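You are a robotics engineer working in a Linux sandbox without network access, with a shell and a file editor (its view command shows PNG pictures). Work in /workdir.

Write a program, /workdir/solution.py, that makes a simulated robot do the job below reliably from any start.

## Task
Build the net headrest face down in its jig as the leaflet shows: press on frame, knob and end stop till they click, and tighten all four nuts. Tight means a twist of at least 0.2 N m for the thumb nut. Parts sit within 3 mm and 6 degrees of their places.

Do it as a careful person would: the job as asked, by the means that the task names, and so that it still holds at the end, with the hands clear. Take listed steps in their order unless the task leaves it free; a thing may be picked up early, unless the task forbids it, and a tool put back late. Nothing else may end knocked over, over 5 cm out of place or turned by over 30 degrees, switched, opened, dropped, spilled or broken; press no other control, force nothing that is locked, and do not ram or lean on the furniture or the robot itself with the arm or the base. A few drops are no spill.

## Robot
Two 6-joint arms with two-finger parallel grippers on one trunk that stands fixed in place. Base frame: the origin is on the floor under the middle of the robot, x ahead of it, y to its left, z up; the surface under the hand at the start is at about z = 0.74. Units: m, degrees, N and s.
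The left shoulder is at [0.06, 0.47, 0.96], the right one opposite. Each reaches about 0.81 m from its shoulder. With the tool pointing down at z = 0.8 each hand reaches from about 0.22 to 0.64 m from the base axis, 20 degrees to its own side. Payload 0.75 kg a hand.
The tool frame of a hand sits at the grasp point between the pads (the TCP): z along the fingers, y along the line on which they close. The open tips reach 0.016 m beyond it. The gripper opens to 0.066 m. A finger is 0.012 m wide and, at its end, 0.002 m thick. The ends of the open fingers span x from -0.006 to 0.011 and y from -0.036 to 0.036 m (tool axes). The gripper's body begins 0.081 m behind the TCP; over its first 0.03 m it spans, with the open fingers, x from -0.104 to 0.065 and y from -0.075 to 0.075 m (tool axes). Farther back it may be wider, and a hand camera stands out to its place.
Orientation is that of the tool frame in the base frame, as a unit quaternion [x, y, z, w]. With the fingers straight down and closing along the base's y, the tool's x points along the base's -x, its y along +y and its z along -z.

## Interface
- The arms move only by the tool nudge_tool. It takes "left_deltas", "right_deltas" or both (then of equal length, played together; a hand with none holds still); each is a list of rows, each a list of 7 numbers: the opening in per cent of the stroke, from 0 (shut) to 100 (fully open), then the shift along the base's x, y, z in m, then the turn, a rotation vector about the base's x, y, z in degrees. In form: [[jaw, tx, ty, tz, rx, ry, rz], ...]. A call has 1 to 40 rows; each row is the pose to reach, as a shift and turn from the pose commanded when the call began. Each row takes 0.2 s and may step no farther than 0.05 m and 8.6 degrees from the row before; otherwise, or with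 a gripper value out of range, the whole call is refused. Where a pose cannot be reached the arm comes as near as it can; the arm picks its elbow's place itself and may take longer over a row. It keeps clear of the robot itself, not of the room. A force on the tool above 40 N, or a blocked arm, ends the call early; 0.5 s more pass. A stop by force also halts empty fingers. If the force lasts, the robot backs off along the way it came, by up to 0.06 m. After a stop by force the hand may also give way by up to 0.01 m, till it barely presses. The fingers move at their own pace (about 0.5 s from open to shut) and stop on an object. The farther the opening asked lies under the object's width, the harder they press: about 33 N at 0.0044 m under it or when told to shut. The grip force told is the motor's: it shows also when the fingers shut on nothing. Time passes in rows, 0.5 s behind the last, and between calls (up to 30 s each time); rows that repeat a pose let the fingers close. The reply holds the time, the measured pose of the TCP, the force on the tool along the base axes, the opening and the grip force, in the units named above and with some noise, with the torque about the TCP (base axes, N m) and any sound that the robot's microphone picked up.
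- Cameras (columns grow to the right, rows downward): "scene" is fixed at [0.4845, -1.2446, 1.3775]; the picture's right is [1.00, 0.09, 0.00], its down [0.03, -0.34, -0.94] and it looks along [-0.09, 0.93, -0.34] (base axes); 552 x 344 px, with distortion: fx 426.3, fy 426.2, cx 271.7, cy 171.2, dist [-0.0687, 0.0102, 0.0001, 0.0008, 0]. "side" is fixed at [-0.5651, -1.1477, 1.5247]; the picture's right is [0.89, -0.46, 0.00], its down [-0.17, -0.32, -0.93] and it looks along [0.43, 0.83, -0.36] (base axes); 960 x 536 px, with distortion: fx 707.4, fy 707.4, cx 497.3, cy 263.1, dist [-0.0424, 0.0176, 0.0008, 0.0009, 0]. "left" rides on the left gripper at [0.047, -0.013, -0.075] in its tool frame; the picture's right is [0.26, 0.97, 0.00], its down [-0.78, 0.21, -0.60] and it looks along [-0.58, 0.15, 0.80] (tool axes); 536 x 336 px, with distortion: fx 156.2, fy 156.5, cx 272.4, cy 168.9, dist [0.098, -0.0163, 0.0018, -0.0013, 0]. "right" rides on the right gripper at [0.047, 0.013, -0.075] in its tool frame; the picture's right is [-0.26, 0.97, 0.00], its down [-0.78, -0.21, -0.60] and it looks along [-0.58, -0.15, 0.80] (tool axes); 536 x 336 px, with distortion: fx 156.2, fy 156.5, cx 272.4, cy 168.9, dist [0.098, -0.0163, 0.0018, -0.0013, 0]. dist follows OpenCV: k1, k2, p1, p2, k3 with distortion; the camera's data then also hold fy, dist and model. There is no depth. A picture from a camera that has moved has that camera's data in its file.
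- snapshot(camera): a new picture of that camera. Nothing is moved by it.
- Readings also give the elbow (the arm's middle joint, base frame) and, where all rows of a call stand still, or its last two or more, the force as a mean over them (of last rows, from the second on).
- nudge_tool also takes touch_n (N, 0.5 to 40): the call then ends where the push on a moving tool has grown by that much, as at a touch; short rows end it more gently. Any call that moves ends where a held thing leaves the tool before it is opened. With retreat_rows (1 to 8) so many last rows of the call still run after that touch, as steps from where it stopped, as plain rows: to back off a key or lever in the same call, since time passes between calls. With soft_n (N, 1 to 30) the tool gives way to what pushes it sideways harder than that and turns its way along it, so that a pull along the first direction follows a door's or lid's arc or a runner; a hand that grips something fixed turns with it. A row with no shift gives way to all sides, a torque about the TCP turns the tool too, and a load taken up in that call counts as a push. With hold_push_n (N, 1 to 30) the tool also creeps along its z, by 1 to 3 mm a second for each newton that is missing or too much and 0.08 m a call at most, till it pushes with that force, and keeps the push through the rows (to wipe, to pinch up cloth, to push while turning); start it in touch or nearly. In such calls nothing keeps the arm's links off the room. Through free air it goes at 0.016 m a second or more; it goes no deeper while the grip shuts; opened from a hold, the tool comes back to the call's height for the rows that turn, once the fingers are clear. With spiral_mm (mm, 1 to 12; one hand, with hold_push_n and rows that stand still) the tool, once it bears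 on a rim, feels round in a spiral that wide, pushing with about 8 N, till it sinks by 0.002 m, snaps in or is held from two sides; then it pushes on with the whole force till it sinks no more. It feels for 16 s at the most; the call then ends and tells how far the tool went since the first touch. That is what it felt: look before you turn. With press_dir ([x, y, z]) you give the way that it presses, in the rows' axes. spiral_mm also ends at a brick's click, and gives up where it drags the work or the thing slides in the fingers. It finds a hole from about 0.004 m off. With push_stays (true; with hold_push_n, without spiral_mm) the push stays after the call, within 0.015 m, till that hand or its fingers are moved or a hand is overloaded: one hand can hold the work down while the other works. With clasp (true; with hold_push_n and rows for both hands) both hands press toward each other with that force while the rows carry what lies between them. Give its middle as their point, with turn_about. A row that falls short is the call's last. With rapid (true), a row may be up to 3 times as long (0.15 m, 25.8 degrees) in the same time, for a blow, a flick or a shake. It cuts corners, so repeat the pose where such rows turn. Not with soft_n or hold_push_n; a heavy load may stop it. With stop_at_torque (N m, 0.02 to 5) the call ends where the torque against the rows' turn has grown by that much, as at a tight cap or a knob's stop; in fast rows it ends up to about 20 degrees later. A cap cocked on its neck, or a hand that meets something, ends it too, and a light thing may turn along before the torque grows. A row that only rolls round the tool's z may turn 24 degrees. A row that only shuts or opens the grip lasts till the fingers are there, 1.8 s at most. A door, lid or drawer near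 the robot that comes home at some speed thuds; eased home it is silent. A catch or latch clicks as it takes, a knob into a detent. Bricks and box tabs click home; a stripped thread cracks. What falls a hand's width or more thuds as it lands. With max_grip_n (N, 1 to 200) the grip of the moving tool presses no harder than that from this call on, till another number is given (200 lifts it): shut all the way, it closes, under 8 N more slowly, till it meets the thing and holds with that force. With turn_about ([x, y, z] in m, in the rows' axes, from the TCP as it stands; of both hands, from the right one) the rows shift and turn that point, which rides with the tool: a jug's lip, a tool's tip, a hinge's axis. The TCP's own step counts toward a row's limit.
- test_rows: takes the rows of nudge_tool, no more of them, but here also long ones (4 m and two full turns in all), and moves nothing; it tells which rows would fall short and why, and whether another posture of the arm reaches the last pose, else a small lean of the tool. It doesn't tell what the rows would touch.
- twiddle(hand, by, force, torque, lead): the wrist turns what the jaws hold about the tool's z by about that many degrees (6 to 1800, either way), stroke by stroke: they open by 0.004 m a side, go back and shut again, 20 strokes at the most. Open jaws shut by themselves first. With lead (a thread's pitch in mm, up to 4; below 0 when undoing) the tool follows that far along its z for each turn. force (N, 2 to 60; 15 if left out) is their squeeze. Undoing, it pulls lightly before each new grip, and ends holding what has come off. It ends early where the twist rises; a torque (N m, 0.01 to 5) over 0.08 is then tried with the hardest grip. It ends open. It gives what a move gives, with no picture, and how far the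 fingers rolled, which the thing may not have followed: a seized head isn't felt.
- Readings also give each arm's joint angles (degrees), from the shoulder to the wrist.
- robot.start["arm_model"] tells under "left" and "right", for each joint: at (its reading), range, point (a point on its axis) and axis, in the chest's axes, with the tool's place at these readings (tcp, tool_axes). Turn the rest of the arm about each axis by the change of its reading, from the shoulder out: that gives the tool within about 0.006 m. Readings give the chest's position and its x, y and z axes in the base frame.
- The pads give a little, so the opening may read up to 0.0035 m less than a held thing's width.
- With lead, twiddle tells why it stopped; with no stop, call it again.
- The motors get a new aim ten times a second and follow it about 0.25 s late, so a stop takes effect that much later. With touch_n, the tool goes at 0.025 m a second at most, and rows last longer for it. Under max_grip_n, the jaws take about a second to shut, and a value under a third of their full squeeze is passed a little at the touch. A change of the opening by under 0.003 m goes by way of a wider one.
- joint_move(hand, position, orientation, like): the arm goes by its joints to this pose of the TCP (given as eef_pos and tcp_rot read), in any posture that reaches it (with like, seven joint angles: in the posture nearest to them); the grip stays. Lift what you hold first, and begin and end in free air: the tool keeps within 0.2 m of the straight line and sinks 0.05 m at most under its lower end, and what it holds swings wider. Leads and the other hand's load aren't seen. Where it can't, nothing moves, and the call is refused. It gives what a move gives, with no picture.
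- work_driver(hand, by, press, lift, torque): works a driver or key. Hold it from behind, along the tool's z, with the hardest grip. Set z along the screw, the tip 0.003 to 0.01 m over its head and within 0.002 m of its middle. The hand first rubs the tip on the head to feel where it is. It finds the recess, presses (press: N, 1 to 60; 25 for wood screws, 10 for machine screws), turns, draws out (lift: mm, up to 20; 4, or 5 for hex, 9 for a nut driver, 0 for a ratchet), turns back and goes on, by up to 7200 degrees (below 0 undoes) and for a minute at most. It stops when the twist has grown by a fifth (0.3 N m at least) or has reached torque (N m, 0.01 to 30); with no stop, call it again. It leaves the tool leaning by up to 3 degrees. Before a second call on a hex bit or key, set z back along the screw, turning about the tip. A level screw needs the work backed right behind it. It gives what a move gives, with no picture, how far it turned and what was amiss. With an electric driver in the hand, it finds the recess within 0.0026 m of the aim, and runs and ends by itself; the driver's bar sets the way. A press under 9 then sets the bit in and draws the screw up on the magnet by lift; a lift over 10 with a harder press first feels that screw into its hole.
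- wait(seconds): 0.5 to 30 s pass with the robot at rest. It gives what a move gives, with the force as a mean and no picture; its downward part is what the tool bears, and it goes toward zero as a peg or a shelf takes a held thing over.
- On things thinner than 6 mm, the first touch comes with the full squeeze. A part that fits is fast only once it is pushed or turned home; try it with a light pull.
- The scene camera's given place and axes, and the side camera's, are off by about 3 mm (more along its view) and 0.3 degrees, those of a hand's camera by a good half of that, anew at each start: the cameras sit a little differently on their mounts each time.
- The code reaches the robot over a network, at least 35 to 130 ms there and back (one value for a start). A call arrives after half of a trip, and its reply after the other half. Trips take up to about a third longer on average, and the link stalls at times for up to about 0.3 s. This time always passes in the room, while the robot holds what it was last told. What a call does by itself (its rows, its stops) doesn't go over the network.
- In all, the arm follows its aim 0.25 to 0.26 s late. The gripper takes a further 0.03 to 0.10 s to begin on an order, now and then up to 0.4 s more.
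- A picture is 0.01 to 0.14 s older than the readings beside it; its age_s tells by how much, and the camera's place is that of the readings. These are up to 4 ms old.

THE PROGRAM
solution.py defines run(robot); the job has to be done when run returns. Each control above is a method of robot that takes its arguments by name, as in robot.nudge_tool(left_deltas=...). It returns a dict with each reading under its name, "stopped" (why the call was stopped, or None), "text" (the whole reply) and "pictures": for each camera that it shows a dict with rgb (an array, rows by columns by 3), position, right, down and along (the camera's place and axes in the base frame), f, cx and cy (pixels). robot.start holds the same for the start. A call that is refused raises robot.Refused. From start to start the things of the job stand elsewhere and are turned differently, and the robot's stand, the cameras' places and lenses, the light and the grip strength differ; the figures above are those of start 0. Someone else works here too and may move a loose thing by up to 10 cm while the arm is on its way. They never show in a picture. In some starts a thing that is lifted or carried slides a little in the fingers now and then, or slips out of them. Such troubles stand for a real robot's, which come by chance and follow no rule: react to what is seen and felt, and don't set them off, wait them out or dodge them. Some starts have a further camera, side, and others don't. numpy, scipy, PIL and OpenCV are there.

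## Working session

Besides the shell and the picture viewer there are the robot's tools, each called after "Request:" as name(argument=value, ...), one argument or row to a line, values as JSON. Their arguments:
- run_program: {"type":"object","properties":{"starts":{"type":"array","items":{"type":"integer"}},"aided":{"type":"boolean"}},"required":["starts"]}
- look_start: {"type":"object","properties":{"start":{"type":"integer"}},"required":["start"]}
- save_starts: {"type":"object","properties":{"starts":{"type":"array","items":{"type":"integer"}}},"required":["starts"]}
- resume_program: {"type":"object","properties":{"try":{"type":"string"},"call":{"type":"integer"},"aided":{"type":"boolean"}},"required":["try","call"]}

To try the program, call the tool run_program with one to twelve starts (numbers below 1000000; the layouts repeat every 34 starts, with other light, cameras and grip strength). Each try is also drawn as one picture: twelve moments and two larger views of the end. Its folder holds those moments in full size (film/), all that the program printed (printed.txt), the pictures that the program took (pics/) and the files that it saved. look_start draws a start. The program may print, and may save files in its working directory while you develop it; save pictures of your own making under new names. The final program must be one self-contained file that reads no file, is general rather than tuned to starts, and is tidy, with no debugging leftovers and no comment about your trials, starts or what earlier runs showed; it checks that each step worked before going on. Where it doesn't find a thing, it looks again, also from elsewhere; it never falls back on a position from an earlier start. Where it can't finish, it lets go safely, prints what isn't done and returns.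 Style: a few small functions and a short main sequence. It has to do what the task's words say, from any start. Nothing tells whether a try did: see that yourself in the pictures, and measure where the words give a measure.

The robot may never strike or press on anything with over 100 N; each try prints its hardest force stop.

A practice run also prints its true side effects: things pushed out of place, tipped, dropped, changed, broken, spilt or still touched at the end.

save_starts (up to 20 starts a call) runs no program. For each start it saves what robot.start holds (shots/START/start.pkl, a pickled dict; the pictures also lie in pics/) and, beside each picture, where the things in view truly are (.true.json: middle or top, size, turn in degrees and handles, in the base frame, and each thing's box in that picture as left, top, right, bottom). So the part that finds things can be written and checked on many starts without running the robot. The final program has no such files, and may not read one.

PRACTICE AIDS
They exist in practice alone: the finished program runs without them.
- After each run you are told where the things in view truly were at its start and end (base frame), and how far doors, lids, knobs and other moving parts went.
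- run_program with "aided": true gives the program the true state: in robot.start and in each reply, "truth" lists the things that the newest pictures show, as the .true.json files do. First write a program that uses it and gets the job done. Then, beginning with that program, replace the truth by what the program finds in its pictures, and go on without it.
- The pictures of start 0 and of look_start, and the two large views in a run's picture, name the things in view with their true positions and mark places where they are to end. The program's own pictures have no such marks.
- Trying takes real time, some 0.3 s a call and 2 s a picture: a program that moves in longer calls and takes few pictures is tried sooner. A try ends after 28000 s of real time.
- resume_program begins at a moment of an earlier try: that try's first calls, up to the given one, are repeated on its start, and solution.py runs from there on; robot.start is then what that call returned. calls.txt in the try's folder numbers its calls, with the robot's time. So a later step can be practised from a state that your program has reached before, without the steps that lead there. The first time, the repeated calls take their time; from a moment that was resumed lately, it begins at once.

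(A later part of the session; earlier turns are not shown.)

```bash
cd /workdir/dev; cat src/a_*.py src/b_*.py
```

```text
"""Builds the net headrest in its jig with two arms and their hand cameras.

Lengths are in millimetres and angles in degrees; poses are 4 x 4 matrices in the jig's frame: origin on the table
under the middle of the net panel's place, x away from the robot, z up.
"""
import collections
import contextlib
import functools
import itertools

import cv2
import numpy as np
from scipy.spatial import ConvexHull
from scipy.spatial.transform import Rotation

cv2.setNumThreads(1)

TABLE = 740.0


# ---------------------------------------------------------------- poses

def shift(x=0.0, y=0.0, z=0.0):
    pose = np.zeros(np.broadcast(x, y, z).shape + (4, 4)) + np.eye(4)
    pose[..., 0, 3], pose[..., 1, 3], pose[..., 2, 3] = x, y, z
    return pose


def turn(axis, degrees):
    i, j = {"x": (1, 2), "y": (2, 0), "z": (0, 1)}[axis]
    pose = np.zeros(np.shape(degrees) + (4, 4)) + np.eye(4)
    pose[..., i, i] = pose[..., j, j] = np.cos(np.radians(degrees))
    pose[..., j, i] = np.sin(np.radians(degrees))
    pose[..., i, j] = -pose[..., j, i]
    return pose


def from_twist(twist):
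    pose = shift(*twist[:3])
    pose[:3, :3] = cv2.Rodrigues(np.radians(np.asarray(twist[3:], float)))[0]
    return pose


def to_twist(pose):
    return np.r_[pose[:3, 3], Rotation.from_matrix(pose[:3, :3]).as_rotvec(degrees=True)]


def inv(pose):
    return np.linalg.inv(pose)


def apply(pose, points):
    origin = pose[:3, 3] if pose.ndim == 2 else pose[..., None, :3, 3]
    return np.asarray(points, float) @ np.swapaxes(pose[..., :3, :3], -1, -2) + origin


def unit(vectors):
    return vectors / (np.linalg.norm(vectors, axis=-1, keepdims=True) + 1e-9)


def yaw_of(pose):
    return np.degrees(np.arctan2(-pose[0, 1], pose[1, 1]))


def tilt_of(pose):
    return np.degrees(np.arccos(np.clip(pose[..., 2, 2], -1, 1)))


def level_grid(x, y, z=0.0):
    return np.stack(np.broadcast_arrays(x[:, None], y, z), -1).astype(float)


# ---------------------------------------------------------------- shapes

def outline(x, y, dx, dy, radius):
    """Corners of a rounded rectangle, anticlockwise."""
    steps = int(np.ceil(2 * np.sqrt(radius))) + 1
    corners = []
    for k, (sx, sy) in enumerate(((1, 1), (-1, 1), (-1, -1), (1, -1))):
        angles = np.radians(90 * k + np.linspace(0, 90, steps))
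        corners.append(np.c_[x + sx * (dx / 2 - radius) + radius * np.cos(angles),
                             y + sy * (dy / 2 - radius) + radius * np.sin(angles)])
    corners = np.vstack(corners)
    return corners[np.linalg.norm(corners - np.roll(corners, 1, 0), axis=1) > 0.1]


def outline_distance(points, x, y, dx, dy, radius):
    u = np.abs(points[..., 0] - x) - (dx / 2 - radius)
    v = np.abs(points[..., 1] - y) - (dy / 2 - radius)
    return np.hypot(np.maximum(u, 0), np.maximum(v, 0)) + np.minimum(np.maximum(u, v), 0) - radius


def edge_samples(start, end, first, second, paint):
    """Rows of point, direction, the two faces' normals, length and paint along edges."""
    length = np.linalg.norm(end - start, axis=1)
    count = np.ceil(length / 1.713).astype(int)
    share = np.concatenate([(np.arange(n) + 0.5) / n for n in count])[:, None]
    k = np.repeat(np.arange(len(count)), count)
    return np.c_[start[k] + (end - start)[k] * share, unit(end - start)[k], first[k], second[k],
                 length[k] / count[k], np.full(len(k), paint)]


def swept_edges(corners, profile, paint):
    sides = unit(np.roll(corners, -1, 0) - corners) @ [[0, -1], [1, 0]]
    mitre = sides + np.roll(sides, 1, 0)
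    mitre /= (mitre * sides).sum(1, keepdims=True)
    rings = [np.c_[corners - inset * mitre, np.full(len(corners), z)] for z, inset in profile]
    up = np.tile([0.0, 0.0, 1.0], (len(corners), 1))
    walls = [unit(np.c_[sides * (z1 - z0), up[:, 2] * (i1 - i0)])
             for (z0, i0), (z1, i1) in zip(profile, profile[1:])]
    faces = [np.c_[0.03 * sides, -up[:, 2]]] + walls + [up]
    edges = [(ring, np.roll(ring, -1, 0), faces[k], faces[k + 1]) for k, ring in enumerate(rings)]
    edges += [(rings[k], rings[k + 1], np.roll(wall, 1, 0), wall) for k, wall in enumerate(walls)]
    return edge_samples(*(np.vstack(column) for column in zip(*edges)), paint)


class Solid:
    """A rounded rectangle (x, y, dx, dy, radius), less its holes, swept through (z, inset) levels."""

    def __init__(self, paint, rect, levels, holes=(), frame=None):
        self.paint, self.rect, self.holes = paint, rect, holes
        self.profile = np.array([level if np.ndim(level) else (level, 0) for level in levels], float)
        self.frame = np.eye(4) if frame is None else frame
        self.back = inv(self.frame)
        x, y, dx, dy, _ = rect
        self.low = np.array([x - dx / 2, y - dy / 2, self.profile[0, 0]])
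        self.high = np.array([x + dx / 2, y + dy / 2, self.profile[-1, 0]])

    def edges(self):
        bore = [(self.low[2], 0), (self.high[2], 0)]
        rows = [swept_edges(outline(*self.rect), self.profile, self.paint)]
        rows += [swept_edges(outline(*hole)[::-1], bore, self.paint) for hole in self.holes]
        rows = np.vstack(rows)
        return moved_edges(self.frame, rows[self.own_distance(rows[:, :3]) < 0.3])

    def own_distance(self, points):
        z = points[..., 2]
        side = outline_distance(points, *self.rect) + np.interp(z, *self.profile.T)
        for hole in self.holes:
            side = np.maximum(side, -outline_distance(points, *hole))
        return np.maximum(side, np.maximum(self.low[2] - z, z - self.high[2]))

    def distance(self, points):
        return self.own_distance(apply(self.back, points))

    def hides(self, points, eye):
        points = apply(self.back, points)
        rays = apply(self.back, eye) - points + 1e-9
        a, b = (self.low - points) / rays, (self.high - points) / rays
        enter, leave = np.minimum(a, b).max(1).clip(0), np.maximum(a, b).min(1).clip(None, 1)
        hidden = enter < leave
        if hidden.any():
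            along = enter[hidden, None] + (leave - enter)[hidden, None] * np.linspace(0.05, 0.95, 9)
            inside = self.own_distance(points[hidden, None] + rays[hidden, None] * along[..., None])
            hidden[hidden] = inside.min(1) < -0.2
        return hidden


class Hull(Solid):
    """The convex hull of some corners."""

    def __init__(self, paint, corners):
        self.paint, self.corners, self.back = paint, np.array(corners, float), np.eye(4)
        self.hull = ConvexHull(self.corners)
        self.low, self.high = self.corners.min(0), self.corners.max(0)

    def edges(self):
        normals = self.hull.equations[:, :3]
        pairs = [(*np.delete(self.hull.simplices[a], k), a, b)
                 for (a, k), b in np.ndenumerate(self.hull.neighbors)
                 if a < b and normals[a] @ normals[b] < 0.995]
        start, end, a, b = np.array(pairs).T
        return edge_samples(self.corners[start], self.corners[end], normals[a], normals[b], self.paint)

    def own_distance(self, points):
        return (points @ self.hull.equations[:, :3].T + self.hull.equations[:, 3]).max(-1)


def moved_edges(pose, rows):
    rows = rows.copy()
    rows[:, :12] = (rows[:, :12].reshape(-1, 3) @ pose[:3, :3].T).reshape(-1, 12)
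    rows[:, :3] += pose[:3, 3]
    return rows


class Shape:
    """A union of solids, with the edges that can show in a picture."""

    def __init__(self, *solids):
        self.solids = solids
        self.pieces = [self.open_edges(solid) for solid in solids]
        self.edges = np.vstack(self.pieces)
        self.low, self.high = self.edges[:, :3].min(0), self.edges[:, :3].max(0)

    def open_edges(self, solid):
        rows = solid.edges()
        for other in self.solids:
            if other is not solid:
                point, a, b = rows[:, :3], rows[:, 6:9], rows[:, 9:12]
                beside, across, beyond = (other.distance(point + i * a + j * b) < 0
                                          for i, j in ((0.4, -0.3), (-0.3, 0.4), (0.3, 0.3)))
                buried = (other.distance(point) < -0.3) | (beside & across) | ((beside | across) & ~beyond)
                rows = rows[~buried]
        return rows

    def distance(self, points):
        return np.min([solid.distance(points) for solid in self.solids], axis=0)

    def skin(self):
        """Points spread evenly over the surface, and their normals."""
        points = np.random.default_rng(0).uniform(self.low - 1, self.high + 1, (30000, 3))
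        points = points[np.abs(self.distance(points) - 0.4) < 0.3]
        normals = unit(np.transpose([self.distance(points + 0.01 * axis) - self.distance(points) for axis in np.eye(3)]))
        return points - normals * self.distance(points)[:, None], normals

    def rims(self):
        """A few samples of the sharper edges."""
        edges = self.edges[self.edges[:, 13] != UNSEEN]
        weights = edges[:, 12] * np.arccos((edges[:, 6:9] * edges[:, 9:12]).sum(1).clip(0, 1))
        return edges[np.searchsorted(np.cumsum(weights), np.linspace(0.005, 0.995, 100) * weights.sum())]

    def hides(self, points, eye):
        rays = eye - points + 1e-9
        a, b = (self.low - points) / rays, (self.high - points) / rays
        near = np.minimum(a, b).max(1).clip(0) < np.maximum(a, b).min(1)
        if near.any():
            near[near] = np.any([solid.hides(points[near], eye) for solid in self.solids], axis=0)
        return near


# ---------------------------------------------------------------- the kit

# How a solid's side and top differ from what lies behind them in a picture.
WOOD, DARK, LIGHT, BLUE, RED, SHADED, WHITE, GREY, YELLOW, ANY, UNSEEN = range(11)
WARMER, YELLOWER, BLUER, REDDER = (1, 0, -1), (0.8, 0.4, -0.9), (-1, 0, 1), (1, -0.5, -0.5)
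LIGHTER, DARKER, EITHER = (0.33,) * 3, (-0.33,) * 3, (0, 0, 0)
TINTS = np.array([(WARMER, WARMER), (DARKER, DARKER), (LIGHTER, LIGHTER), (BLUER, BLUER), (REDDER, REDDER),
                  (DARKER, LIGHTER), (EITHER, LIGHTER), (DARKER, EITHER), (YELLOWER, YELLOWER),
                  (EITHER, EITHER), (EITHER, EITHER)])

BOTH = (-1, 1)
ACROSS = turn("x", 90)
HALF_TURN, ROUND = (0, 180), tuple(range(0, 360, 20))


def disc(x, y, diameter):
    return x, y, diameter, diameter, diameter / 2


def mark(paint, rect, z):
    """A flat patch on top of a part or, at a height of zero, on its underside."""
    return Solid(paint, rect, (z - 0.05,), frame=turn("y", 0 if z else 180))


def stud(x, y, foot, top):
    return Solid(ANY, disc(x, y, 5.6), (foot, top - 1.5, (top, 1)))


Look = collections.namedtuple("Look", "height tones marks", defaults=[()])
Look.__doc__ = """The height of what shows of a part from above, the ranges of its lightness, warmth and redness
against the table's, and points that are lighter than they would be with the part turned round."""
BLACK, STEEL = ((-9, -0.3), (0.02, 0.45), (-0.2, 0.3)), ((-0.5, 0.4), (0.07, 0.45), (-0.2, 0.3))
PALE = (-0.4, 9), (0.1, 0.45), (-0.2, 0.3)
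COBALT, SPONGE = ((-0.8, 9), (-9, -0.12), (-9, 9)), ((-0.7, 9), (0.5, 1.05), (-9, -0.2))
ORANGE, SCARLET = ((-9, 9), (0.8, 9), (-0.3, 0.4)), ((-9, 9), (0.6, 9), (0.45, 9))


class Kind:
    """A kind of part, as it stands in the headrest, with its origin in the middle of its underside.

    grips are (x, y, height of the fingertips, top of the gripped faces, direction of closing, width, cost);
    twins are the turns that leave the part looking the same; rest is how it lies on the table, and rests are
    all the ways that it can: right way up, on a side and upside down. The hands keep out of what is beneath it,
    and tell holds faint edges by which its two faces can be told apart.
    """

    def __init__(self, name, look, solids, grips, twins=(0,), count=1, rest=np.eye(4), beneath=(), tell=()):
        self.name, self.shape, self.grips = name, Shape(*solids), np.array(grips, float)
        self.look, self.twins, self.count, self.room = look, twins, count, Shape(*solids, *beneath)
        self.tell = Shape(*tell) if tell else None
        self.middle, points = (self.shape.low + self.shape.high) / 2, self.shape.edges[:, :3]
        points = points[np.unique(np.rint(points / 14), axis=0, return_index=True)[1]]
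        self.balls, self.size = np.c_[points, np.full(len(points), 3.0)], self.shape.high - self.shape.low
        self.rest, sides = self.laid(rest), [self.laid(turn(axis, 90 * j)) for axis in "xy" for j in BOTH]
        self.rests = [self.rest], sides[::min(len(twins), 4)], [self.laid(turn("x", 180))]

    def laid(self, turned):
        """The pose of the part, so turned, on the table with its middle over the origin."""
        lowest = apply(turned, self.shape.edges[:, :3])[:, 2].min()
        return shift(*-apply(turned, self.middle)[:2], -lowest) @ turned

    def lookalikes(self):
        """The quarter and half turns round its middle after which the part fills much the same room, twins aside."""
        turns = {}
        for angles in itertools.product(range(0, 360, 90), repeat=3):
            turned = np.rint(turn("x", angles[0]) @ turn("y", angles[1]) @ turn("z", angles[2]))
            heading = turned[:3, 0] if len(self.twins) == 1 else np.abs(turned[:3, 0]) * (self.twins != ROUND)
            if np.allclose(np.abs(turned[:3, :3]) @ self.size, self.size, rtol=0.2):
                turns.setdefault((*turned[:3, 2], *heading), shift(*self.middle) @ turned @ shift(*-self.middle))
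        return list(turns.values())


JIG = Kind("jig", None,
           [Solid(WOOD, (0, 0, 155.2, 295.3, 8), (0, 9.6)),
            Solid(WOOD, (-124.75, 0, 129.5, 129.3, 8), (0, 9.6)),
            Solid(GREY, (-149.8, 0, 39.6, 103.7, 3), (9.6, 55.8)),
            *[Solid(WHITE, (65.9 * i, 70 * j, 9.1, 29.1, 3), (9.6, 16.6, (18.3, 1.3))) for i in BOTH for j in BOTH],
            *[Solid(WHITE, (0, 135.9 * j, 29.1, 9.1, 3), (9.6, 16.6, (18.3, 1.3))) for j in BOTH],
            *[Solid(ANY, disc(-149.8, 38 * j, 7.7), (55.8, 61.7, (64.5, 1.5))) for j in BOTH]], [])

PANEL = Kind("net panel",
             Look(14, ((-9, -0.35), (-9, 0.45), (-9, 9)), [(x, 83.5 * j, 13) for x in (-36, -28, -20, -12) for j in BOTH]),
             [Solid(DARK, (0, 0, 120, 260, 35.5), (0, 16), [(0, 0, 89.4, 229.3, 22.5)]),
              Solid(UNSEEN, (0, 0, 100, 240, 26), (-0.5, 3)),
              *[Solid(SHADED, disc(0, 122.2 * j, 6.5), (16, 21.3, (23.3, 1))) for j in BOTH],
              *[Solid(LIGHT, (-27.1, 83.5 * j, 35.6, 3.5, 0), (11, 13)) for j in BOTH],
              *[Solid(LIGHT, (-11.05, 75.4 * j, 3.5, 16.2, 0), (11, 13)) for j in BOTH]],
             [(52.4 * i, y, 5, 16, 90, 15.3, (y / 24) ** 2) for i in BOTH for y in range(-60, 61, 20)]
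             + [(x, 122.3 * j, 10.5, 16, 0, 15.3, 12) for j in BOTH for x in (-12, 12)])
CUSHION = Kind("cushion", Look(18, SPONGE), [Solid(YELLOW, (0, 0, 28, 160, 4.2), (0, 18.1, (22, 3.9)))],
               [(0, y, 8, 18.5, 90, 28, abs(y) / 30) for y in (-50, -25, 0, 25, 50)], HALF_TURN)
FRAME = Kind("frame", Look(12, BLACK),
             [Solid(DARK, (0, 0, 123.2, 263.5, 38), (0, 14.3), [(18, 0, 52.3, 225, 18.4)]),
              *[Solid(SHADED, (x, y, dx + 5, dy + 5, 0), (14.3, 22.4), [(x, y, dx, dy, 0)])
                for x, y, dx, dy in ((-42.1, 40.2, 25.2, 17.2), (-42.1, -40.2, 25.2, 17.2), (-21.3, 0, 15.2, 25.2))],
              *[Solid(SHADED, disc(-42.1, 64.3 * j, 17.4), (14.3, 31.7)) for j in BOTH],
              *[stud(-42.1, 64.3 * j, 31.7, 58) for j in BOTH]],
             [(-34.9, y, 3, 14.3, 90, 53.5, (y / 20) ** 2) for y in range(-60, 61, 15)]
             + [(-21.3, 0, 15.8, 22.4, 0, 30.2, 9)])
TILT_PAWL = Kind("tilt pawl", Look(10, ORANGE), [Solid(RED, (0, 0, 14, 24, 1.8), (0, 13.4))],
                 [(0, 0, 5, 13, 0, 24, 0), (0, 0, 5, 13, 90, 14, 0.3)], HALF_TURN)
LINER = Kind("liner", Look(12, PALE),
             [Solid(WHITE, (0, 7.9, 24, 15.8, 0), (-8.1, 8.1), [disc(0, 16, 12.8)], ACROSS),
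              *[mark(LIGHT, (9.2 * i, 0, 5.4, 16, 0.5), 15.8) for i in BOTH]],
             [(0, 0, 5.5, 15.6, 90, 24, 0), (0, 0, 4.5, 11, 0, 16, 1.5)], HALF_TURN, 2)
SADDLE = Kind("saddle", Look(22, BLACK),
              [Solid(DARK, (0, 0, 43.8, 108, 6), (0, 8)),
               *[Solid(DARK, (0, y * j, 43.8, 24, radius), (8, top)) for j in BOTH
                 for y, radius, top in ((42, 6, 36), (34.6, 0, 36), (20.3, 0, 20))],
               *[stud(0, 40 * j, 36, 61) for j in BOTH]],
              [(0, y * j, z, top, 90, 44, cost) for j in BOTH for y, z, top, cost in ((15, 8, 20, 0), (31, 21, 36, 0.7))]
              + [(0, 38.3 * j, 24, 36, 0, 31.4, 4) for j in BOTH],
              HALF_TURN)
LIFT_PAWL = Kind("lift pawl", Look(9, COBALT),
                 [Solid(BLUE, (0, 0, 60, 15.9, 0), (0, 11.3)),
                  *[Solid(BLUE, (30.55 * i, 0, 13.9, 25.8, 2.8), (0, 11.3)) for i in BOTH]],
                 [(0, 0, 5, 11.3, 0, 16, 1)] + [(31 * i, 0, 2.5, 11.3, 0, 26, 0) for i in BOTH], HALF_TURN,
                 tell=[mark(DARK, (23.9 * i, 0, 1.2, 14, 0), 0) for i in BOTH])
POST = Kind("post", Look(25, STEEL),
            [Solid(ANY, (-95.5, 0, 195, 44, 5), (30, 44.2, (46, 1.8))),
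             Solid(ANY, disc(0, 12, 11.6), (-50, 50), frame=ACROSS),
             Solid(DARK, disc(0, 12, 24), (-22, 22), frame=ACROSS),
             Hull(ANY, [(x, 22 * j, z) for j in BOTH for x, z in ((2, 44), (8, 12), (-10, 13), (-35, 30), (-35, 44))]),
             *[Solid(SHADED, disc(x, 0, 8), (46, 52, (54, 1))) for x in (-50, -178)],
             *[mark(LIGHT, (x, 0, 1.8, 32, 0), 46) for x in (-65, -115, -165)]],
            [(x, 0, 32.5, 44.5, 0, 44, abs(x + 72) / 12) for x in (-72, -62, -50)],
            rest=turn("y", -8.9), beneath=[Solid(UNSEEN, (-95.5, 0, 195, 44, 5), (-46, 30))])
CLAMP = Kind("clamp", Look(11, PALE, [(x, y, 13) for x in BOTH for y in (-13, -11)]),
             [Solid(ANY, (0, 0, 26, 45, 5), (0, 11, (13, 1.4))), *[mark(ANY, (0, 0, 23, 42, 3.5), 13)] * 2,
              *[mark(DARK, disc(0, 11.8, 6.5), 13)] * 4],
             [(0, 7, 2.5, 11.5, 90, 26, 0), (0, 0, 2.5, 11.5, 0, 45, 1)]
             + [(0, 15 * j, 3.5, 11.5, 90, 26, 3) for j in BOTH], count=2)
COVER = Kind("cover", Look(9, BLACK),
             [Solid(DARK, (0, 0, 44.2, 108, 6), (0, 9.2, (11.9, 2.7))),
              *[mark(DARK, disc(0, 40 * j, 7), 11.9) for j in BOTH]],
             [(0, y, 2.5, 9.5, 90, 44, abs(y) / 25) for y in (-25, 0, 25)], HALF_TURN)
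NUT = Kind("thumb nut", Look(11, COBALT),
           [Solid(BLUE, disc(0, 0, 25.1), ((0, 2), 3, 12.5, (14, 1.5))), *[mark(WOOD, disc(0, 0, 9.8), z) for z in (0, 14)]],
           [(0, 0, 3.5, 12.5, 0, 26, 0)], ROUND, 4, tell=[mark(LIGHT, disc(0, 0, 17), 0)])
END_STOP = Kind("end stop", Look(11, SCARLET), [Solid(RED, disc(0, 0, 22), (0, 12.3, (13.8, 1.5)))],
                [(0, 0, 3.5, 12.3, 0, 22, 0)], ROUND)
KNOB = Kind("knob", Look(25, PALE),
            [Solid(ANY, disc(0, 0, 19.5), (0, 20)), Solid(ANY, disc(0, 0, 27.5), (20, 25.8, (28, 2.2)))],
            [(0, 0, 17, 25.8, 0, 28, 0)], ROUND)
SNAPPING = FRAME, END_STOP, KNOB
KINDS = (PANEL, FRAME, POST, SADDLE, COVER, CUSHION, LIFT_PAWL, TILT_PAWL, END_STOP, NUT, CLAMP, KNOB, LINER)


class Seat:
    """Where a part goes on its base, how far above that it first meets its guides and where it is let go."""

    def __init__(self, kind, base, pose, entry, sunk=0.0):
        self.kind, self.base, self.pose, self.entry, self.sunk = kind, base, pose, entry, sunk

    def place(self):
        """The part's pose in the finished headrest."""
        return self.pose if self.base is JIG else seat_of(self.base).place() @ self.pose


def seat_of(kind):
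    return next(seat for seat in SEATS if seat.kind is kind)


SEATS = [Seat(PANEL, JIG, shift(0, 0, 10), 9),
         Seat(CUSHION, PANEL, shift(-28.7, 0, 2.3), 13.7, 6),
         Seat(FRAME, PANEL, shift(0, 0, 16), 9),
         Seat(TILT_PAWL, FRAME, shift(-21.3, 0, 17.3), 5.2, 1.8),
         *[Seat(LINER, FRAME, shift(-42.1, 40.1 * j, 17.3), 5.2, 1.8) for j in BOTH],
         Seat(SADDLE, JIG, shift(-149.8, 0, 56.3), 7.5),
         Seat(LIFT_PAWL, SADDLE, shift(0, 0, 8), 12),
         Seat(POST, FRAME, shift(-42.1, 0, 20.2), 16),
         *[Seat(CLAMP, FRAME, shift(-42.1, 52.3 * j, 33) @ turn("z", 90 - 90 * j), 25) for j in BOTH],
         Seat(COVER, SADDLE, shift(0, 0, 36.7), 24.3),
         *[Seat(NUT, FRAME, shift(-42.1, 64.3 * j, 46), 12, 5) for j in BOTH],
         *[Seat(NUT, SADDLE, shift(0, 40 * j, 49), 12, 5) for j in BOTH],
         Seat(END_STOP, POST, shift(-178, 0, 46), 8),
         Seat(KNOB, POST, shift(-50, 0, 46), 8)]

# The part of the table that the post will overhang.
OVERHANG = Shape(Solid(UNSEEN, (-195, 0, 130, 130, 30), (0, 30)))

# Room to keep out of: round the leaflet (from the middle of its lower edge) and round the robot's own stand (base frame).
LEAFLET = Shape(Hull(UNSEEN, [(x, 225 * j, z) for j in BOTH for x, z in ((-6, 0), (88, 270), (250, 0), (250, 270))]))
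STAND = Shape(Solid(UNSEEN, (0, 0, 350, 1500, 0), (700, 840)),
              *[Solid(UNSEEN, disc(60, 470 * j, 170), (840, 980)) for j in BOTH])

# One finger and its knuckle in the tool's frame, with y counted from the fingertip's inner face.
FINGER = np.array([(8.9, 0, 16), (0, 0, 16), (9, 1.2, 16), (0, 1.2, 16),
                   (21, 4, -40), (20.7, 24.5, -40), (-19, 4.5, -45), (-19, 25, -45)])
KNUCKLE = np.array([(x, y, z) for y in (5, 33) for x, z in
                    ((22, -39), (28.5, -48), (29.5, -54), (20, -66), (-19, -45), (-19, -85), (10, -85))])
PAD, TIPS = (1.5, 0, 12.0), np.array([(-5.5, 0, 16), (9.5, 0, 16)])


def gripper_balls(opening):
    """Balls (x, y, z, radius) that fill the fingers and the hand."""
    balls = [(x, y, -96, 15) for x in (-8, 10) for y in range(-60, 61, 20)]
    balls += [(54, 12, -84, 13), (54, -12, -84, 13), (35, 0, -94, 13), (-80, 0, -120, 22), (-50, 0, -120, 25),
              (0, 0, -125, 32), (0, 0, -160, 30), (0, 0, -200, 35)]
    balls += [(x, y, z, 8) for x, z in ((-98, -103), (-104, -115)) for y in (-15, 0, 15)]
    for back in (0.8, 4, 8, 13, 19, 26, 35, 45, 56, 70, 86):
        inner, outer = min(0.08 * back, 5), min(1.5 + 0.45 * back, 33)
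        radius = (outer - inner) / 2
        low, high = np.clip(-0.5 - 0.31 * back, -19, -5.5) + radius, min(9 + 0.24 * back, 29) - radius
        balls += [(x, j * (opening / 2 + inner + radius), 16 - back, radius)
                  for x in np.linspace(low, high, 3) for j in BOTH]
    return np.array(balls, float)
```

```bash
cd /workdir/dev; cat src/c_*.py src/d_*.py src/e_*.py
```

```text
# ---------------------------------------------------------------- pictures

def values_at(image, pixels):
    pixels = np.rint(pixels).astype(int)
    return image[pixels[..., 1].clip(0, image.shape[0] - 1), pixels[..., 0].clip(0, image.shape[1] - 1)]


class View:
    """A hand camera's picture, the camera's pose and the pixels that the fingers leave free."""

    def __init__(self, picture, pose):
        self.rgb = np.asarray(picture["rgb"], np.float32)
        self.focal = np.array([picture["f"], picture.get("fy", picture["f"])])
        self.centre = np.array([picture["cx"], picture["cy"]])
        self.lens = np.array(picture.get("dist", np.zeros(5)), float)
        self.pose = pose
        self.free = np.zeros(self.rgb.shape[:2], np.uint8)
        self.free[4:-3, 3:-3] = 1

    def project(self, points):
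        seen = apply(inv(self.pose), points)
        depth = np.maximum(seen[..., 2], 1e-3)
        x, y = seen[..., 0] / depth, seen[..., 1] / depth
        r2 = np.minimum(x * x + y * y, 5.0)
        k1, k2, p1, p2 = self.lens[:4]
        gain = 1 + k1 * r2 + k2 * r2 * r2 + 2 * (p1 * y + p2 * x).clip(-0.02, 0.02)
        return np.stack([x * gain + p2 * r2, y * gain + p1 * r2], -1).clip(-9, 9) * self.focal + self.centre

    def colours(self, pixels):
        return cv2.remap(self.rgb, pixels.astype(np.float32), None, cv2.INTER_LINEAR,
                         borderMode=cv2.BORDER_REPLICATE)

    def table_colour(self):
        colours = self.rgb[self.free > 0]
        red, green, blue = colours.T
        bluish = (blue - red > 0.04 * (blue + red + 20)) & (blue > green) & (red > 0.3 * np.percentile(red, 95))
        return np.median(colours[bluish] if bluish.any() else colours, axis=0)

    def shows(self, pixels):
        return values_at(self.free, pixels) > 0

    def sees(self, points, bodies):
        """Which of the points are in the picture and not behind one of the bodies."""
        seen = self.shows(self.project(points))
        for shape, pose in bodies:
            seen[seen] = ~shape.hides(apply(inv(pose), points[seen]), apply(inv(pose), self.pose[:3, 3]))
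        return seen

    def region(self, points, margin=5):
        """The pixels within the convex hull of some points."""
        polygon = cv2.convexHull(np.rint(self.project(points)).astype(np.int32))
        return cv2.polylines(cv2.fillConvexPoly(np.zeros_like(self.free), polygon, 1), [polygon], True, 1, margin) > 0

    def silhouette(self, shape, pose, margin):
        """The pixels that a body covers, its holes included."""
        return np.any([self.region(apply(pose, piece[:, :3]), margin) for piece in shape.pieces if len(piece)], axis=0)

    def outline(self, shape, pose, others=()):
        """The samples of a body's edges that should show in this picture."""
        eye, edges = self.pose[:3, 3], shape.edges.copy()
        rays = unit(apply(inv(pose), eye) - edges[:, :3])
        first, second = (rays * edges[:, 6:9]).sum(1), (rays * edges[:, 9:12]).sum(1)
        lighter = (edges[:, 6:9] - edges[:, 9:12]) @ pose[2, :3]
        crease = (first > 0.15) & (second > 0.15) & (np.abs(lighter) > 0.55)
        edges[crease & (lighter > 0), 6:9] *= -1
        edges[crease & (lighter < 0), 9:12] *= -1
        edges[crease, 13] = LIGHT
        edges[first < 0, 6:12] = np.roll(edges[first < 0, 6:12], 3, axis=1)
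        rows = moved_edges(pose, edges[((first * second < 0) | crease) & (shape.edges[:, 13] != UNSEEN)])
        return rows[self.sees(rows[:, :3], [(shape, pose), *others])]


class Edges:
    """What a picture shows across each sample of an expected outline."""

    def __init__(self, view, rows, reach):
        self.view, self.points, self.reach = view, rows[:, :3], reach
        self.pixels = view.project(self.points)
        along = view.project(self.points + 0.1 * rows[:, 3:6]) - self.pixels
        outward = view.project(self.points + 0.1 * (rows[:, 6:9] + rows[:, 9:12])) - self.pixels
        self.weight = np.minimum(np.linalg.norm(along, axis=1) * 10 * rows[:, 12] / 3, 1)
        along = unit(along)
        self.normal = along @ [[0, -1], [1, 0]]
        self.normal *= np.sign((self.normal * outward).sum(1, keepdims=True))
        steps = np.arange(-reach - 2, reach + 3)
        line = self.pixels[:, None] + steps[:, None] * self.normal[:, None]
        colour = sum(view.colours(line + k * along[:, None]) for k in (-1, 0, 1)) / 3
        change = colour[:, 2:] - colour[:, :-2]
        slope = np.linalg.norm(change, axis=2)
        before, here, after = slope[:, :-2], slope[:, 1:-1], slope[:, 2:]
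        peak = (here > before) & (here >= after) & view.shows(line[:, 2:-2])
        self.offset = steps[2:-2] + peak * 0.5 * (after - before) / (np.abs(2 * here - before - after) + 1e-6)
        relative = (change / (colour[:, 2:] + colour[:, :-2] + 30))[:, 1:-1]
        tint = TINTS[rows[:, 13].astype(int), (rows[:, 8] > 0.5).astype(int)]
        contrast = np.where(tint.any(1, keepdims=True), -(relative * tint[:, None]).sum(2),
                            np.abs(relative).max(2)).clip(0)
        self.strength = peak * contrast ** 2 / (cv2.dilate(peak * contrast, np.ones((1, 7))) ** 2 + 0.03 ** 2)
        self.inside = colour[:, reach]

    def jacobian(self, pivot):
        local = apply(inv(pivot), self.points)
        moved = np.stack([apply(pivot @ from_twist(0.02 * step), local) for step in np.eye(6)])
        return ((self.view.project(moved) - self.pixels) * self.normal).sum(2).T / 0.02

    def match(self, expected, blur):
        """For each sample, how well an edge lies near the expected offset, and where."""
        votes = self.strength * np.exp(-0.5 * ((self.offset - expected[:, None]) / blur) ** 2)
        total = votes.sum(1)
        return total, (votes * self.offset).sum(1) / (total + 1e-9)

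    def rate(self, jacobian, twists):
        """How much of the outline would lie on edges after each twist."""
        response = cv2.GaussianBlur(self.strength, (11, 1), 1 + self.reach / 12) * (2.5 + self.reach / 5)
        response = np.pad(np.minimum(response, 1), ((0, 0), (1, 1)))
        some = slice(None, None, 1 + len(response) // 300)
        index = (jacobian[some] @ twists.T + self.reach + 1.5).clip(0, 2 * self.reach + 2).astype(int)
        return self.weight[some] @ np.take_along_axis(response[some], index, 1) / self.weight[some].sum()


GUESSES = np.random.default_rng(0).normal(size=(1500, 6)) * np.linspace(0, 1.1, 1500)[:, None] ** 0.5


def fit(views, body, pivot, doubt, others=(), reach=8):
    """Moves a body, by about doubt round pivot, till its outlines lie on the pictures' edges.

    Returns the move, the share of the outlines that was found, and the information gained at pivot.
    """
    doubt = np.diag(np.square(doubt)) if np.ndim(doubt) == 1 else doubt
    prior, twist, move = inv(doubt), np.zeros(6), np.eye(4)
    for stage, blurs in enumerate(((1 + reach / 6,) * 3 + (1.5, 1.5), (1.5, 1.2, 1, 0.8), (0.8, 0.7, 0.7))):
        outlines = [(view, view.outline(body[0], move @ body[1], others)) for view in views]
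        seen = [Edges(view, rows, (reach, min(reach, 5), 3)[stage]) for view, rows in outlines if len(rows) > 5]
        if not seen:
            return np.eye(4), 0.0, np.zeros((6, 6))
        jacobians, step = [edges.jacobian(move @ pivot) for edges in seen], np.zeros(6)
        if not stage:
            twists = GUESSES @ np.linalg.cholesky(doubt).T
            rates = np.mean([edges.rate(jacobian, twists) for edges, jacobian in zip(seen, jacobians)], axis=0)
            step = twists[np.argmax(rates - 0.004 * (GUESSES ** 2).sum(1))]
        jacobian, lengths = np.vstack(jacobians), np.hstack([edges.weight for edges in seen])
        for blur in blurs:
            found, offset = np.hstack([edges.match(each @ step, blur) for edges, each in zip(seen, jacobians)])
            weight = lengths * found / (found + 0.2) / blur ** 2
            weight /= 1 + weight.sum() / 300
            information = jacobian.T @ (jacobian * weight[:, None])
            step = np.linalg.solve(information + prior, jacobian.T @ (weight * offset) - prior @ twist)
        twist = to_twist(from_twist(twist) @ from_twist(step))
        move = pivot @ from_twist(twist) @ inv(pivot)
    return move, np.average(np.minimum(found, 1), weights=lengths + 1e-9), information


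# ---------------------------------------------------------------- kinematics

SHOULDERS = {"left": shift(60, 470, 960), "right": shift(60, -470, 960)}
SENSES = {"left": np.array([-1, 1, 1, -1, 1, -1]), "right": np.ones(6)}
MOUNTS = {"left": from_twist([47.14, -12.52, -75, -31.18, -24.0, 72.39]),
          "right": from_twist([47.14, 12.52, -75, -25.7, -33.41, 100.83])}
ELBOW, FOREARM, TOOL = (59.55, 0, 300.0), 300.0, 199.8
AXES = (2, 1, 1, 2, 1, 2)
LOWEST, HIGHEST = np.array([-120, -60, 25, -140, 12, -172]), np.array([120, 68, 160, 140, 122, 172])


def links(hand, joints):
    """The poses of the six links; the last is the tool's."""
    steps = (SHOULDERS[hand], np.eye(4), shift(*ELBOW), shift(z=FOREARM), np.eye(4), shift(z=TOOL))
    pose, poses = np.eye(4), []
    for step, axis, angle in zip(steps, AXES, joints):
        pose = pose @ step @ turn("xyz"[axis], angle)
        poses.append(pose)
    return np.array(poses)


def joints_for(hand, tools):
    """Joint angles for tool poses in the base frame; beyond its reach the arm is stretched toward them."""
    x, y, z = np.moveaxis(tools[..., :3, 3] - TOOL * tools[..., :3, 2] - SHOULDERS[hand][:3, 3], -1, 0)
    upper, crank = np.linalg.norm(ELBOW), np.arctan2(ELBOW[0], ELBOW[2])
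    bend = np.arccos(np.clip((x * x + y * y + z * z - upper ** 2 - FOREARM ** 2) / (2 * upper * FOREARM), -1, 1))
    lean = np.arctan2(np.hypot(x, y), z) - np.arctan2(FOREARM * np.sin(bend), upper + FOREARM * np.cos(bend))
    arm = np.degrees([np.arctan2(y, x), lean - crank, bend + crank])
    rest = turn("y", -arm[1] - arm[2]) @ turn("z", -arm[0]) @ tools
    wrist = np.degrees([np.arctan2(rest[..., 1, 2], rest[..., 0, 2]), np.arccos(rest[..., 2, 2].clip(-1, 1)),
                        np.arctan2(rest[..., 2, 1], -rest[..., 2, 0])])
    return np.stack([*arm, *wrist], -1)


def joint_room(joints):
    """How far the joints are from the nearest end of their useful ranges."""
    return np.minimum(joints - LOWEST, HIGHEST - joints).min(-1)


def turn_slopes(poses, axes, frame):
    """How frame moves, in its own axes, for a degree round an axis of each pose."""
    seen = inv(frame) @ poses
    axes = seen[range(len(axes)), :3, axes]
    return np.c_[np.radians(np.cross(seen[:, :3, 3], axes)), axes].T


def weight_torques(poses):
    """Roughly the torque, in N m, that the arm's weight puts on each joint."""
    torques = np.zeros(6)
    for mass, link, centre in ((0.8, 1, (20, 0, 200)), (0.75, 2, (0, 0, 190)), (1.0, 5, (5, 0, -110))):
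        lever = apply(poses[link], centre) - poses[:, :3, 3]
        axes = poses[range(6), :3, AXES]
        torques[:link + 1] += (0.0098 * mass * (lever[:, 0] * axes[:, 1] - lever[:, 1] * axes[:, 0]))[:link + 1]
    return torques


class Calibration:
    """The jig's place and each arm's joint offsets, sag and camera seat, from sightings of the jig."""

    ARM_GUESS = np.r_[np.zeros(6), 0, 0.03, 0.1, 0.2, 0, 0, np.zeros(6)]
    ARM_SPREAD = np.r_[1, 1, 0.7, 3, 2, 3, 0.01, 0.08, 0.1, 0.3, 0.3, 0.01, 1.2, 1.2, 1.2, 0.2, 0.2, 0.2]
    PLAY = np.array([0.3, 0.3, 0.3, 0.06, 0.06, 0.06])
    SLOTS = {"left": slice(3, 21), "right": slice(21, 39)}

    def __init__(self):
        self.guess = np.r_[550, 0, 0, self.ARM_GUESS, self.ARM_GUESS]
        self.spread = np.r_[30, 30, 0.1, self.ARM_SPREAD, self.ARM_SPREAD]
        self.values, self.covariance = self.guess.copy(), np.diag(self.spread ** 2)
        self.sightings = []

    def jig(self):
        return shift(*self.values[:2], TABLE) @ turn("z", self.values[2])

    def move_jig(self, by):
        self.guess[:2] += by
        self.values[:2] += by

    def deviation(self, hand, joints):
        values = self.values[self.SLOTS[hand]]
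        return values[:6] + values[6:12] * weight_torques(links(hand, joints))

    def tool(self, hand, joints):
        return inv(self.jig()) @ links(hand, joints + self.deviation(hand, joints))[-1]

    def joints(self, hand, tool):
        joints = joints_for(hand, self.jig() @ tool)
        return joints - self.deviation(hand, joints - self.deviation(hand, joints))

    def room(self, hand, tools):
        return joint_room(joints_for(hand, self.jig() @ tools) - self.values[self.SLOTS[hand]][:6])

    def mount(self, hand):
        return MOUNTS[hand] @ from_twist(self.values[self.SLOTS[hand]][12:])

    def camera(self, hand, joints):
        """The camera's pose, and how it moves against the jig with each of the values."""
        poses = links(hand, joints + self.deviation(hand, joints))
        camera = poses[-1] @ self.mount(hand)
        turns = turn_slopes(np.vstack([poses, [self.jig()]]), AXES + (2,), camera)
        slopes = np.zeros((6, len(self.values)))
        slopes[:3, :2], slopes[:, 2] = -camera[:2, :3].T, -turns[:, 6]
        slopes[:, self.SLOTS[hand]] = np.c_[turns[:, :6], turns[:, :6] * weight_torques(poses), np.eye(6)]
        return inv(self.jig()) @ camera, slopes

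    def doubt(self, hand, joints):
        """Covariance of the camera's pose against the jig."""
        slopes = self.camera(hand, joints)[1]
        return slopes @ self.covariance @ slopes.T + np.diag(self.PLAY ** 2)

    def learn(self, hand, joints, camera, information):
        weight = inv(inv(information + 1e-6 * np.eye(6)) + np.diag(self.PLAY ** 2))
        self.sightings.append((hand, joints, camera, weight))
        for _ in range(3 if len(self.sightings) < 12 else 1):
            matrix, vector = np.diag(self.spread ** -2), (self.guess - self.values) / self.spread ** 2
            for hand, joints, seen, weight in self.sightings:
                camera, slopes = self.camera(hand, joints)
                error = to_twist(inv(camera) @ seen)
                pull = slopes.T @ weight / (1 + error @ weight @ error / 20)
                matrix, vector = matrix + pull @ slopes, vector + pull @ error
            self.covariance = inv(matrix)
            self.values = self.values + self.covariance @ vector


# ---------------------------------------------------------------- arms

STROKE = 66.3
PARKED = np.array([0.0, -35, 125, 0, 80, 0])
LIMITS = LOWEST - [0, 0, 8, 9, 5, 2.5], HIGHEST + [0, 1.5, 9, 9, 3.5, 2.5]


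class Trouble(Exception):
    """A step that didn't work."""


def told_camera(picture):
    pose = shift(*np.multiply(picture["position"], 1000))
    pose[:3, :3] = np.transpose([picture["right"], picture["down"], picture["along"]])
    return pose


def offset(start, end):
    """The shift and the turn, along fixed axes, that lead from one pose to another."""
    return np.r_[(end - start)[:3, 3], to_twist(end @ inv(start))[3:]]


def between(start, end, shares):
    way = offset(start, end)
    poses = np.array([from_twist(share * way) @ start for share in shares])
    poses[:, :3, 3] = start[:3, 3] + np.outer(shares, way[:3])
    return poses


def steps_to(start, end, length, angle=8.0):
    way = offset(start, end)
    count = 1 + int(max(np.linalg.norm(way[:3]) / length, np.linalg.norm(way[3:]) / angle))
    return between(start, end, np.arange(1, count + 1) / count)


class Arm:
    """An arm whose commands lead its soft joints by their sag and friction."""

    SAG = np.array([(0.015, -0.09, -0.145, 0.01, -0.035, 0), (0, -0.125, -0.07, -0.1, -0.23, 0)])
    FRICTION = np.array([(0.135, 0.17, 0.415, 0.14, 0.185, 0.095), (0, 0.075, -0.01, 0, -0.05, 0)])

    def __init__(self, robot, hand, calibration):
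        self.robot, self.hand, self.calibration = robot, hand, calibration
        self.held, self.grip, self.jaws, self.trim = None, None, STROKE, np.zeros(6)
        self.anchor, self.clicks = None, 0
        self.read(robot.start)
        camera, tool = told_camera(self.picture()), links(hand, self.joints)[-1]
        self.camera_shift = shift(*(tool @ MOUNTS[hand] - camera)[:3, 3])
        self.camera_seat = inv(self.camera_shift @ camera) @ tool
        self.take_aim()

    def read(self, reply):
        joints = np.delete(reply[f"{self.hand}_joint angles"], 2) * SENSES[self.hand]
        told = shift(*np.multiply(reply[f"{self.hand}_eef_pos"], 1000))
        told[:3, :3] = Rotation.from_quat(reply[f"{self.hand}_tcp_rot"]).as_matrix()
        poses = links(self.hand, joints)
        slopes = turn_slopes(poses, AXES, poses[-1])
        self.set_joints(joints + np.linalg.solve(slopes.T @ slopes + np.eye(6),
                                                 slopes.T @ to_twist(inv(poses[-1]) @ told)))
        self.opening, self.reply = 1000 * reply[f"{self.hand}_width"], reply
        self.clicks += "snap" in reply["text"]

    def call(self, control, **arguments):
        try:
            self.read(control(**arguments))
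        except self.robot.Refused as refusal:
            raise Trouble(f"a move of the {self.hand} arm was refused ({refusal})") from None

    def set_joints(self, joints):
        self.joints = joints
        if self.held:
            self.held.pose = self.tool() @ inv(self.grip)

    def tool(self):
        return self.calibration.tool(self.hand, self.joints)

    def picture(self):
        return self.robot.snapshot(camera=self.hand)["pictures"][self.hand]

    def view(self):
        picture = self.picture()
        self.set_joints(joints_for(self.hand, self.camera_shift @ told_camera(picture) @ self.camera_seat))
        view = View(picture, self.tool() @ self.calibration.mount(self.hand))
        for points, side in itertools.product((FINGER, KNUCKLE), BOTH):
            view.free[view.region(apply(self.tool(), (points + [0, self.opening / 2, 0]) * [1, side, 1]))] = 0
        return view

    def command(self, joints, sense):
        """The pose to ask for so that the joints, turning in the given senses, come to these angles."""
        torques = weight_torques(links(self.hand, joints))
        lead = self.SAG[0] + self.SAG[1] * torques + sense * (self.FRICTION[0] + self.FRICTION[1] * abs(torques))
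        joints = joints + lead + self.trim
        return links(self.hand, joints.clip(*LIMITS))[-1]

    def take_aim(self):
        """Makes the commanded pose a known one, without going anywhere."""
        self.aim = self.command(self.joints, 0)
        self.call(self.robot.joint_move, hand=self.hand, like=self.reply[f"{self.hand}_joint angles"],
                  position=(self.aim[:3, 3] / 1000).tolist(),
                  orientation=Rotation.from_matrix(self.aim[:3, :3]).as_quat().tolist())

    def send(self, aims, **options):
        aims = np.vstack([steps_to(a, b, 49, 8.5) for a, b in zip([self.aim, *aims], aims)])
        for first in range(0, len(aims), 40):
            rows = [[min(100 * self.jaws / STROKE, 100), *offset(self.aim, aim) / [1000, 1000, 1000, 1, 1, 1]]
                    for aim in aims[first:first + 40]]
            self.call(self.robot.nudge_tool, **{f"{self.hand}_deltas": np.array(rows).tolist()}, **options)
            self.aim = aims[first + len(rows) - 1]
            if self.reply["stopped"] or "out of reach" in self.reply["text"]:
                why = self.reply["stopped"]
                self.take_aim()
                if options:
                    return False
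                raise Trouble(f"the {self.hand} arm was held up ({why})")
        return True

    def follow(self, path, learn=False, **options):
        """Runs through joint postures, easing in to the last; learn trims later commands by what it is missed by."""
        sense, aims = np.zeros(6), [self.aim]
        for before, joints in zip([self.joints, *path], path):
            sense = (sense + (joints - before) / 0.06).clip(-1, 1)
            aims.append(self.command(joints, sense))
        arrived = self.send([*aims[1:-1], *between(*aims[-2:], (0.55, 0.87, 1, 1))], **options)
        if arrived and learn:
            self.trim += 0.4 * (path[-1] - self.joints).clip(-1.5, 1.5)
        return arrived

    def glide(self, *tools, step=12.0, learn=False, short=0.3, **options):
        """Moves the tool along straight lines, by step in each row, unless a joint would fall short by much."""
        poses = np.vstack([steps_to(a, b, step, 7.6) for a, b in zip([self.tool(), *tools], tools)])
        path = np.array([self.calibration.joints(self.hand, pose) for pose in poses])
        if np.abs(path - path.clip(*LIMITS)).max() > short:
            raise Trouble(f"the {self.hand} arm doesn't reach")
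        return self.follow(path, learn, **options)

    def lift(self, height):
        self.glide(shift(z=height) @ self.tool(), step=10, short=90)

    def set_jaws(self, opening):
        self.jaws = opening
        self.send([self.command(self.joints, 0)] * 3)
```

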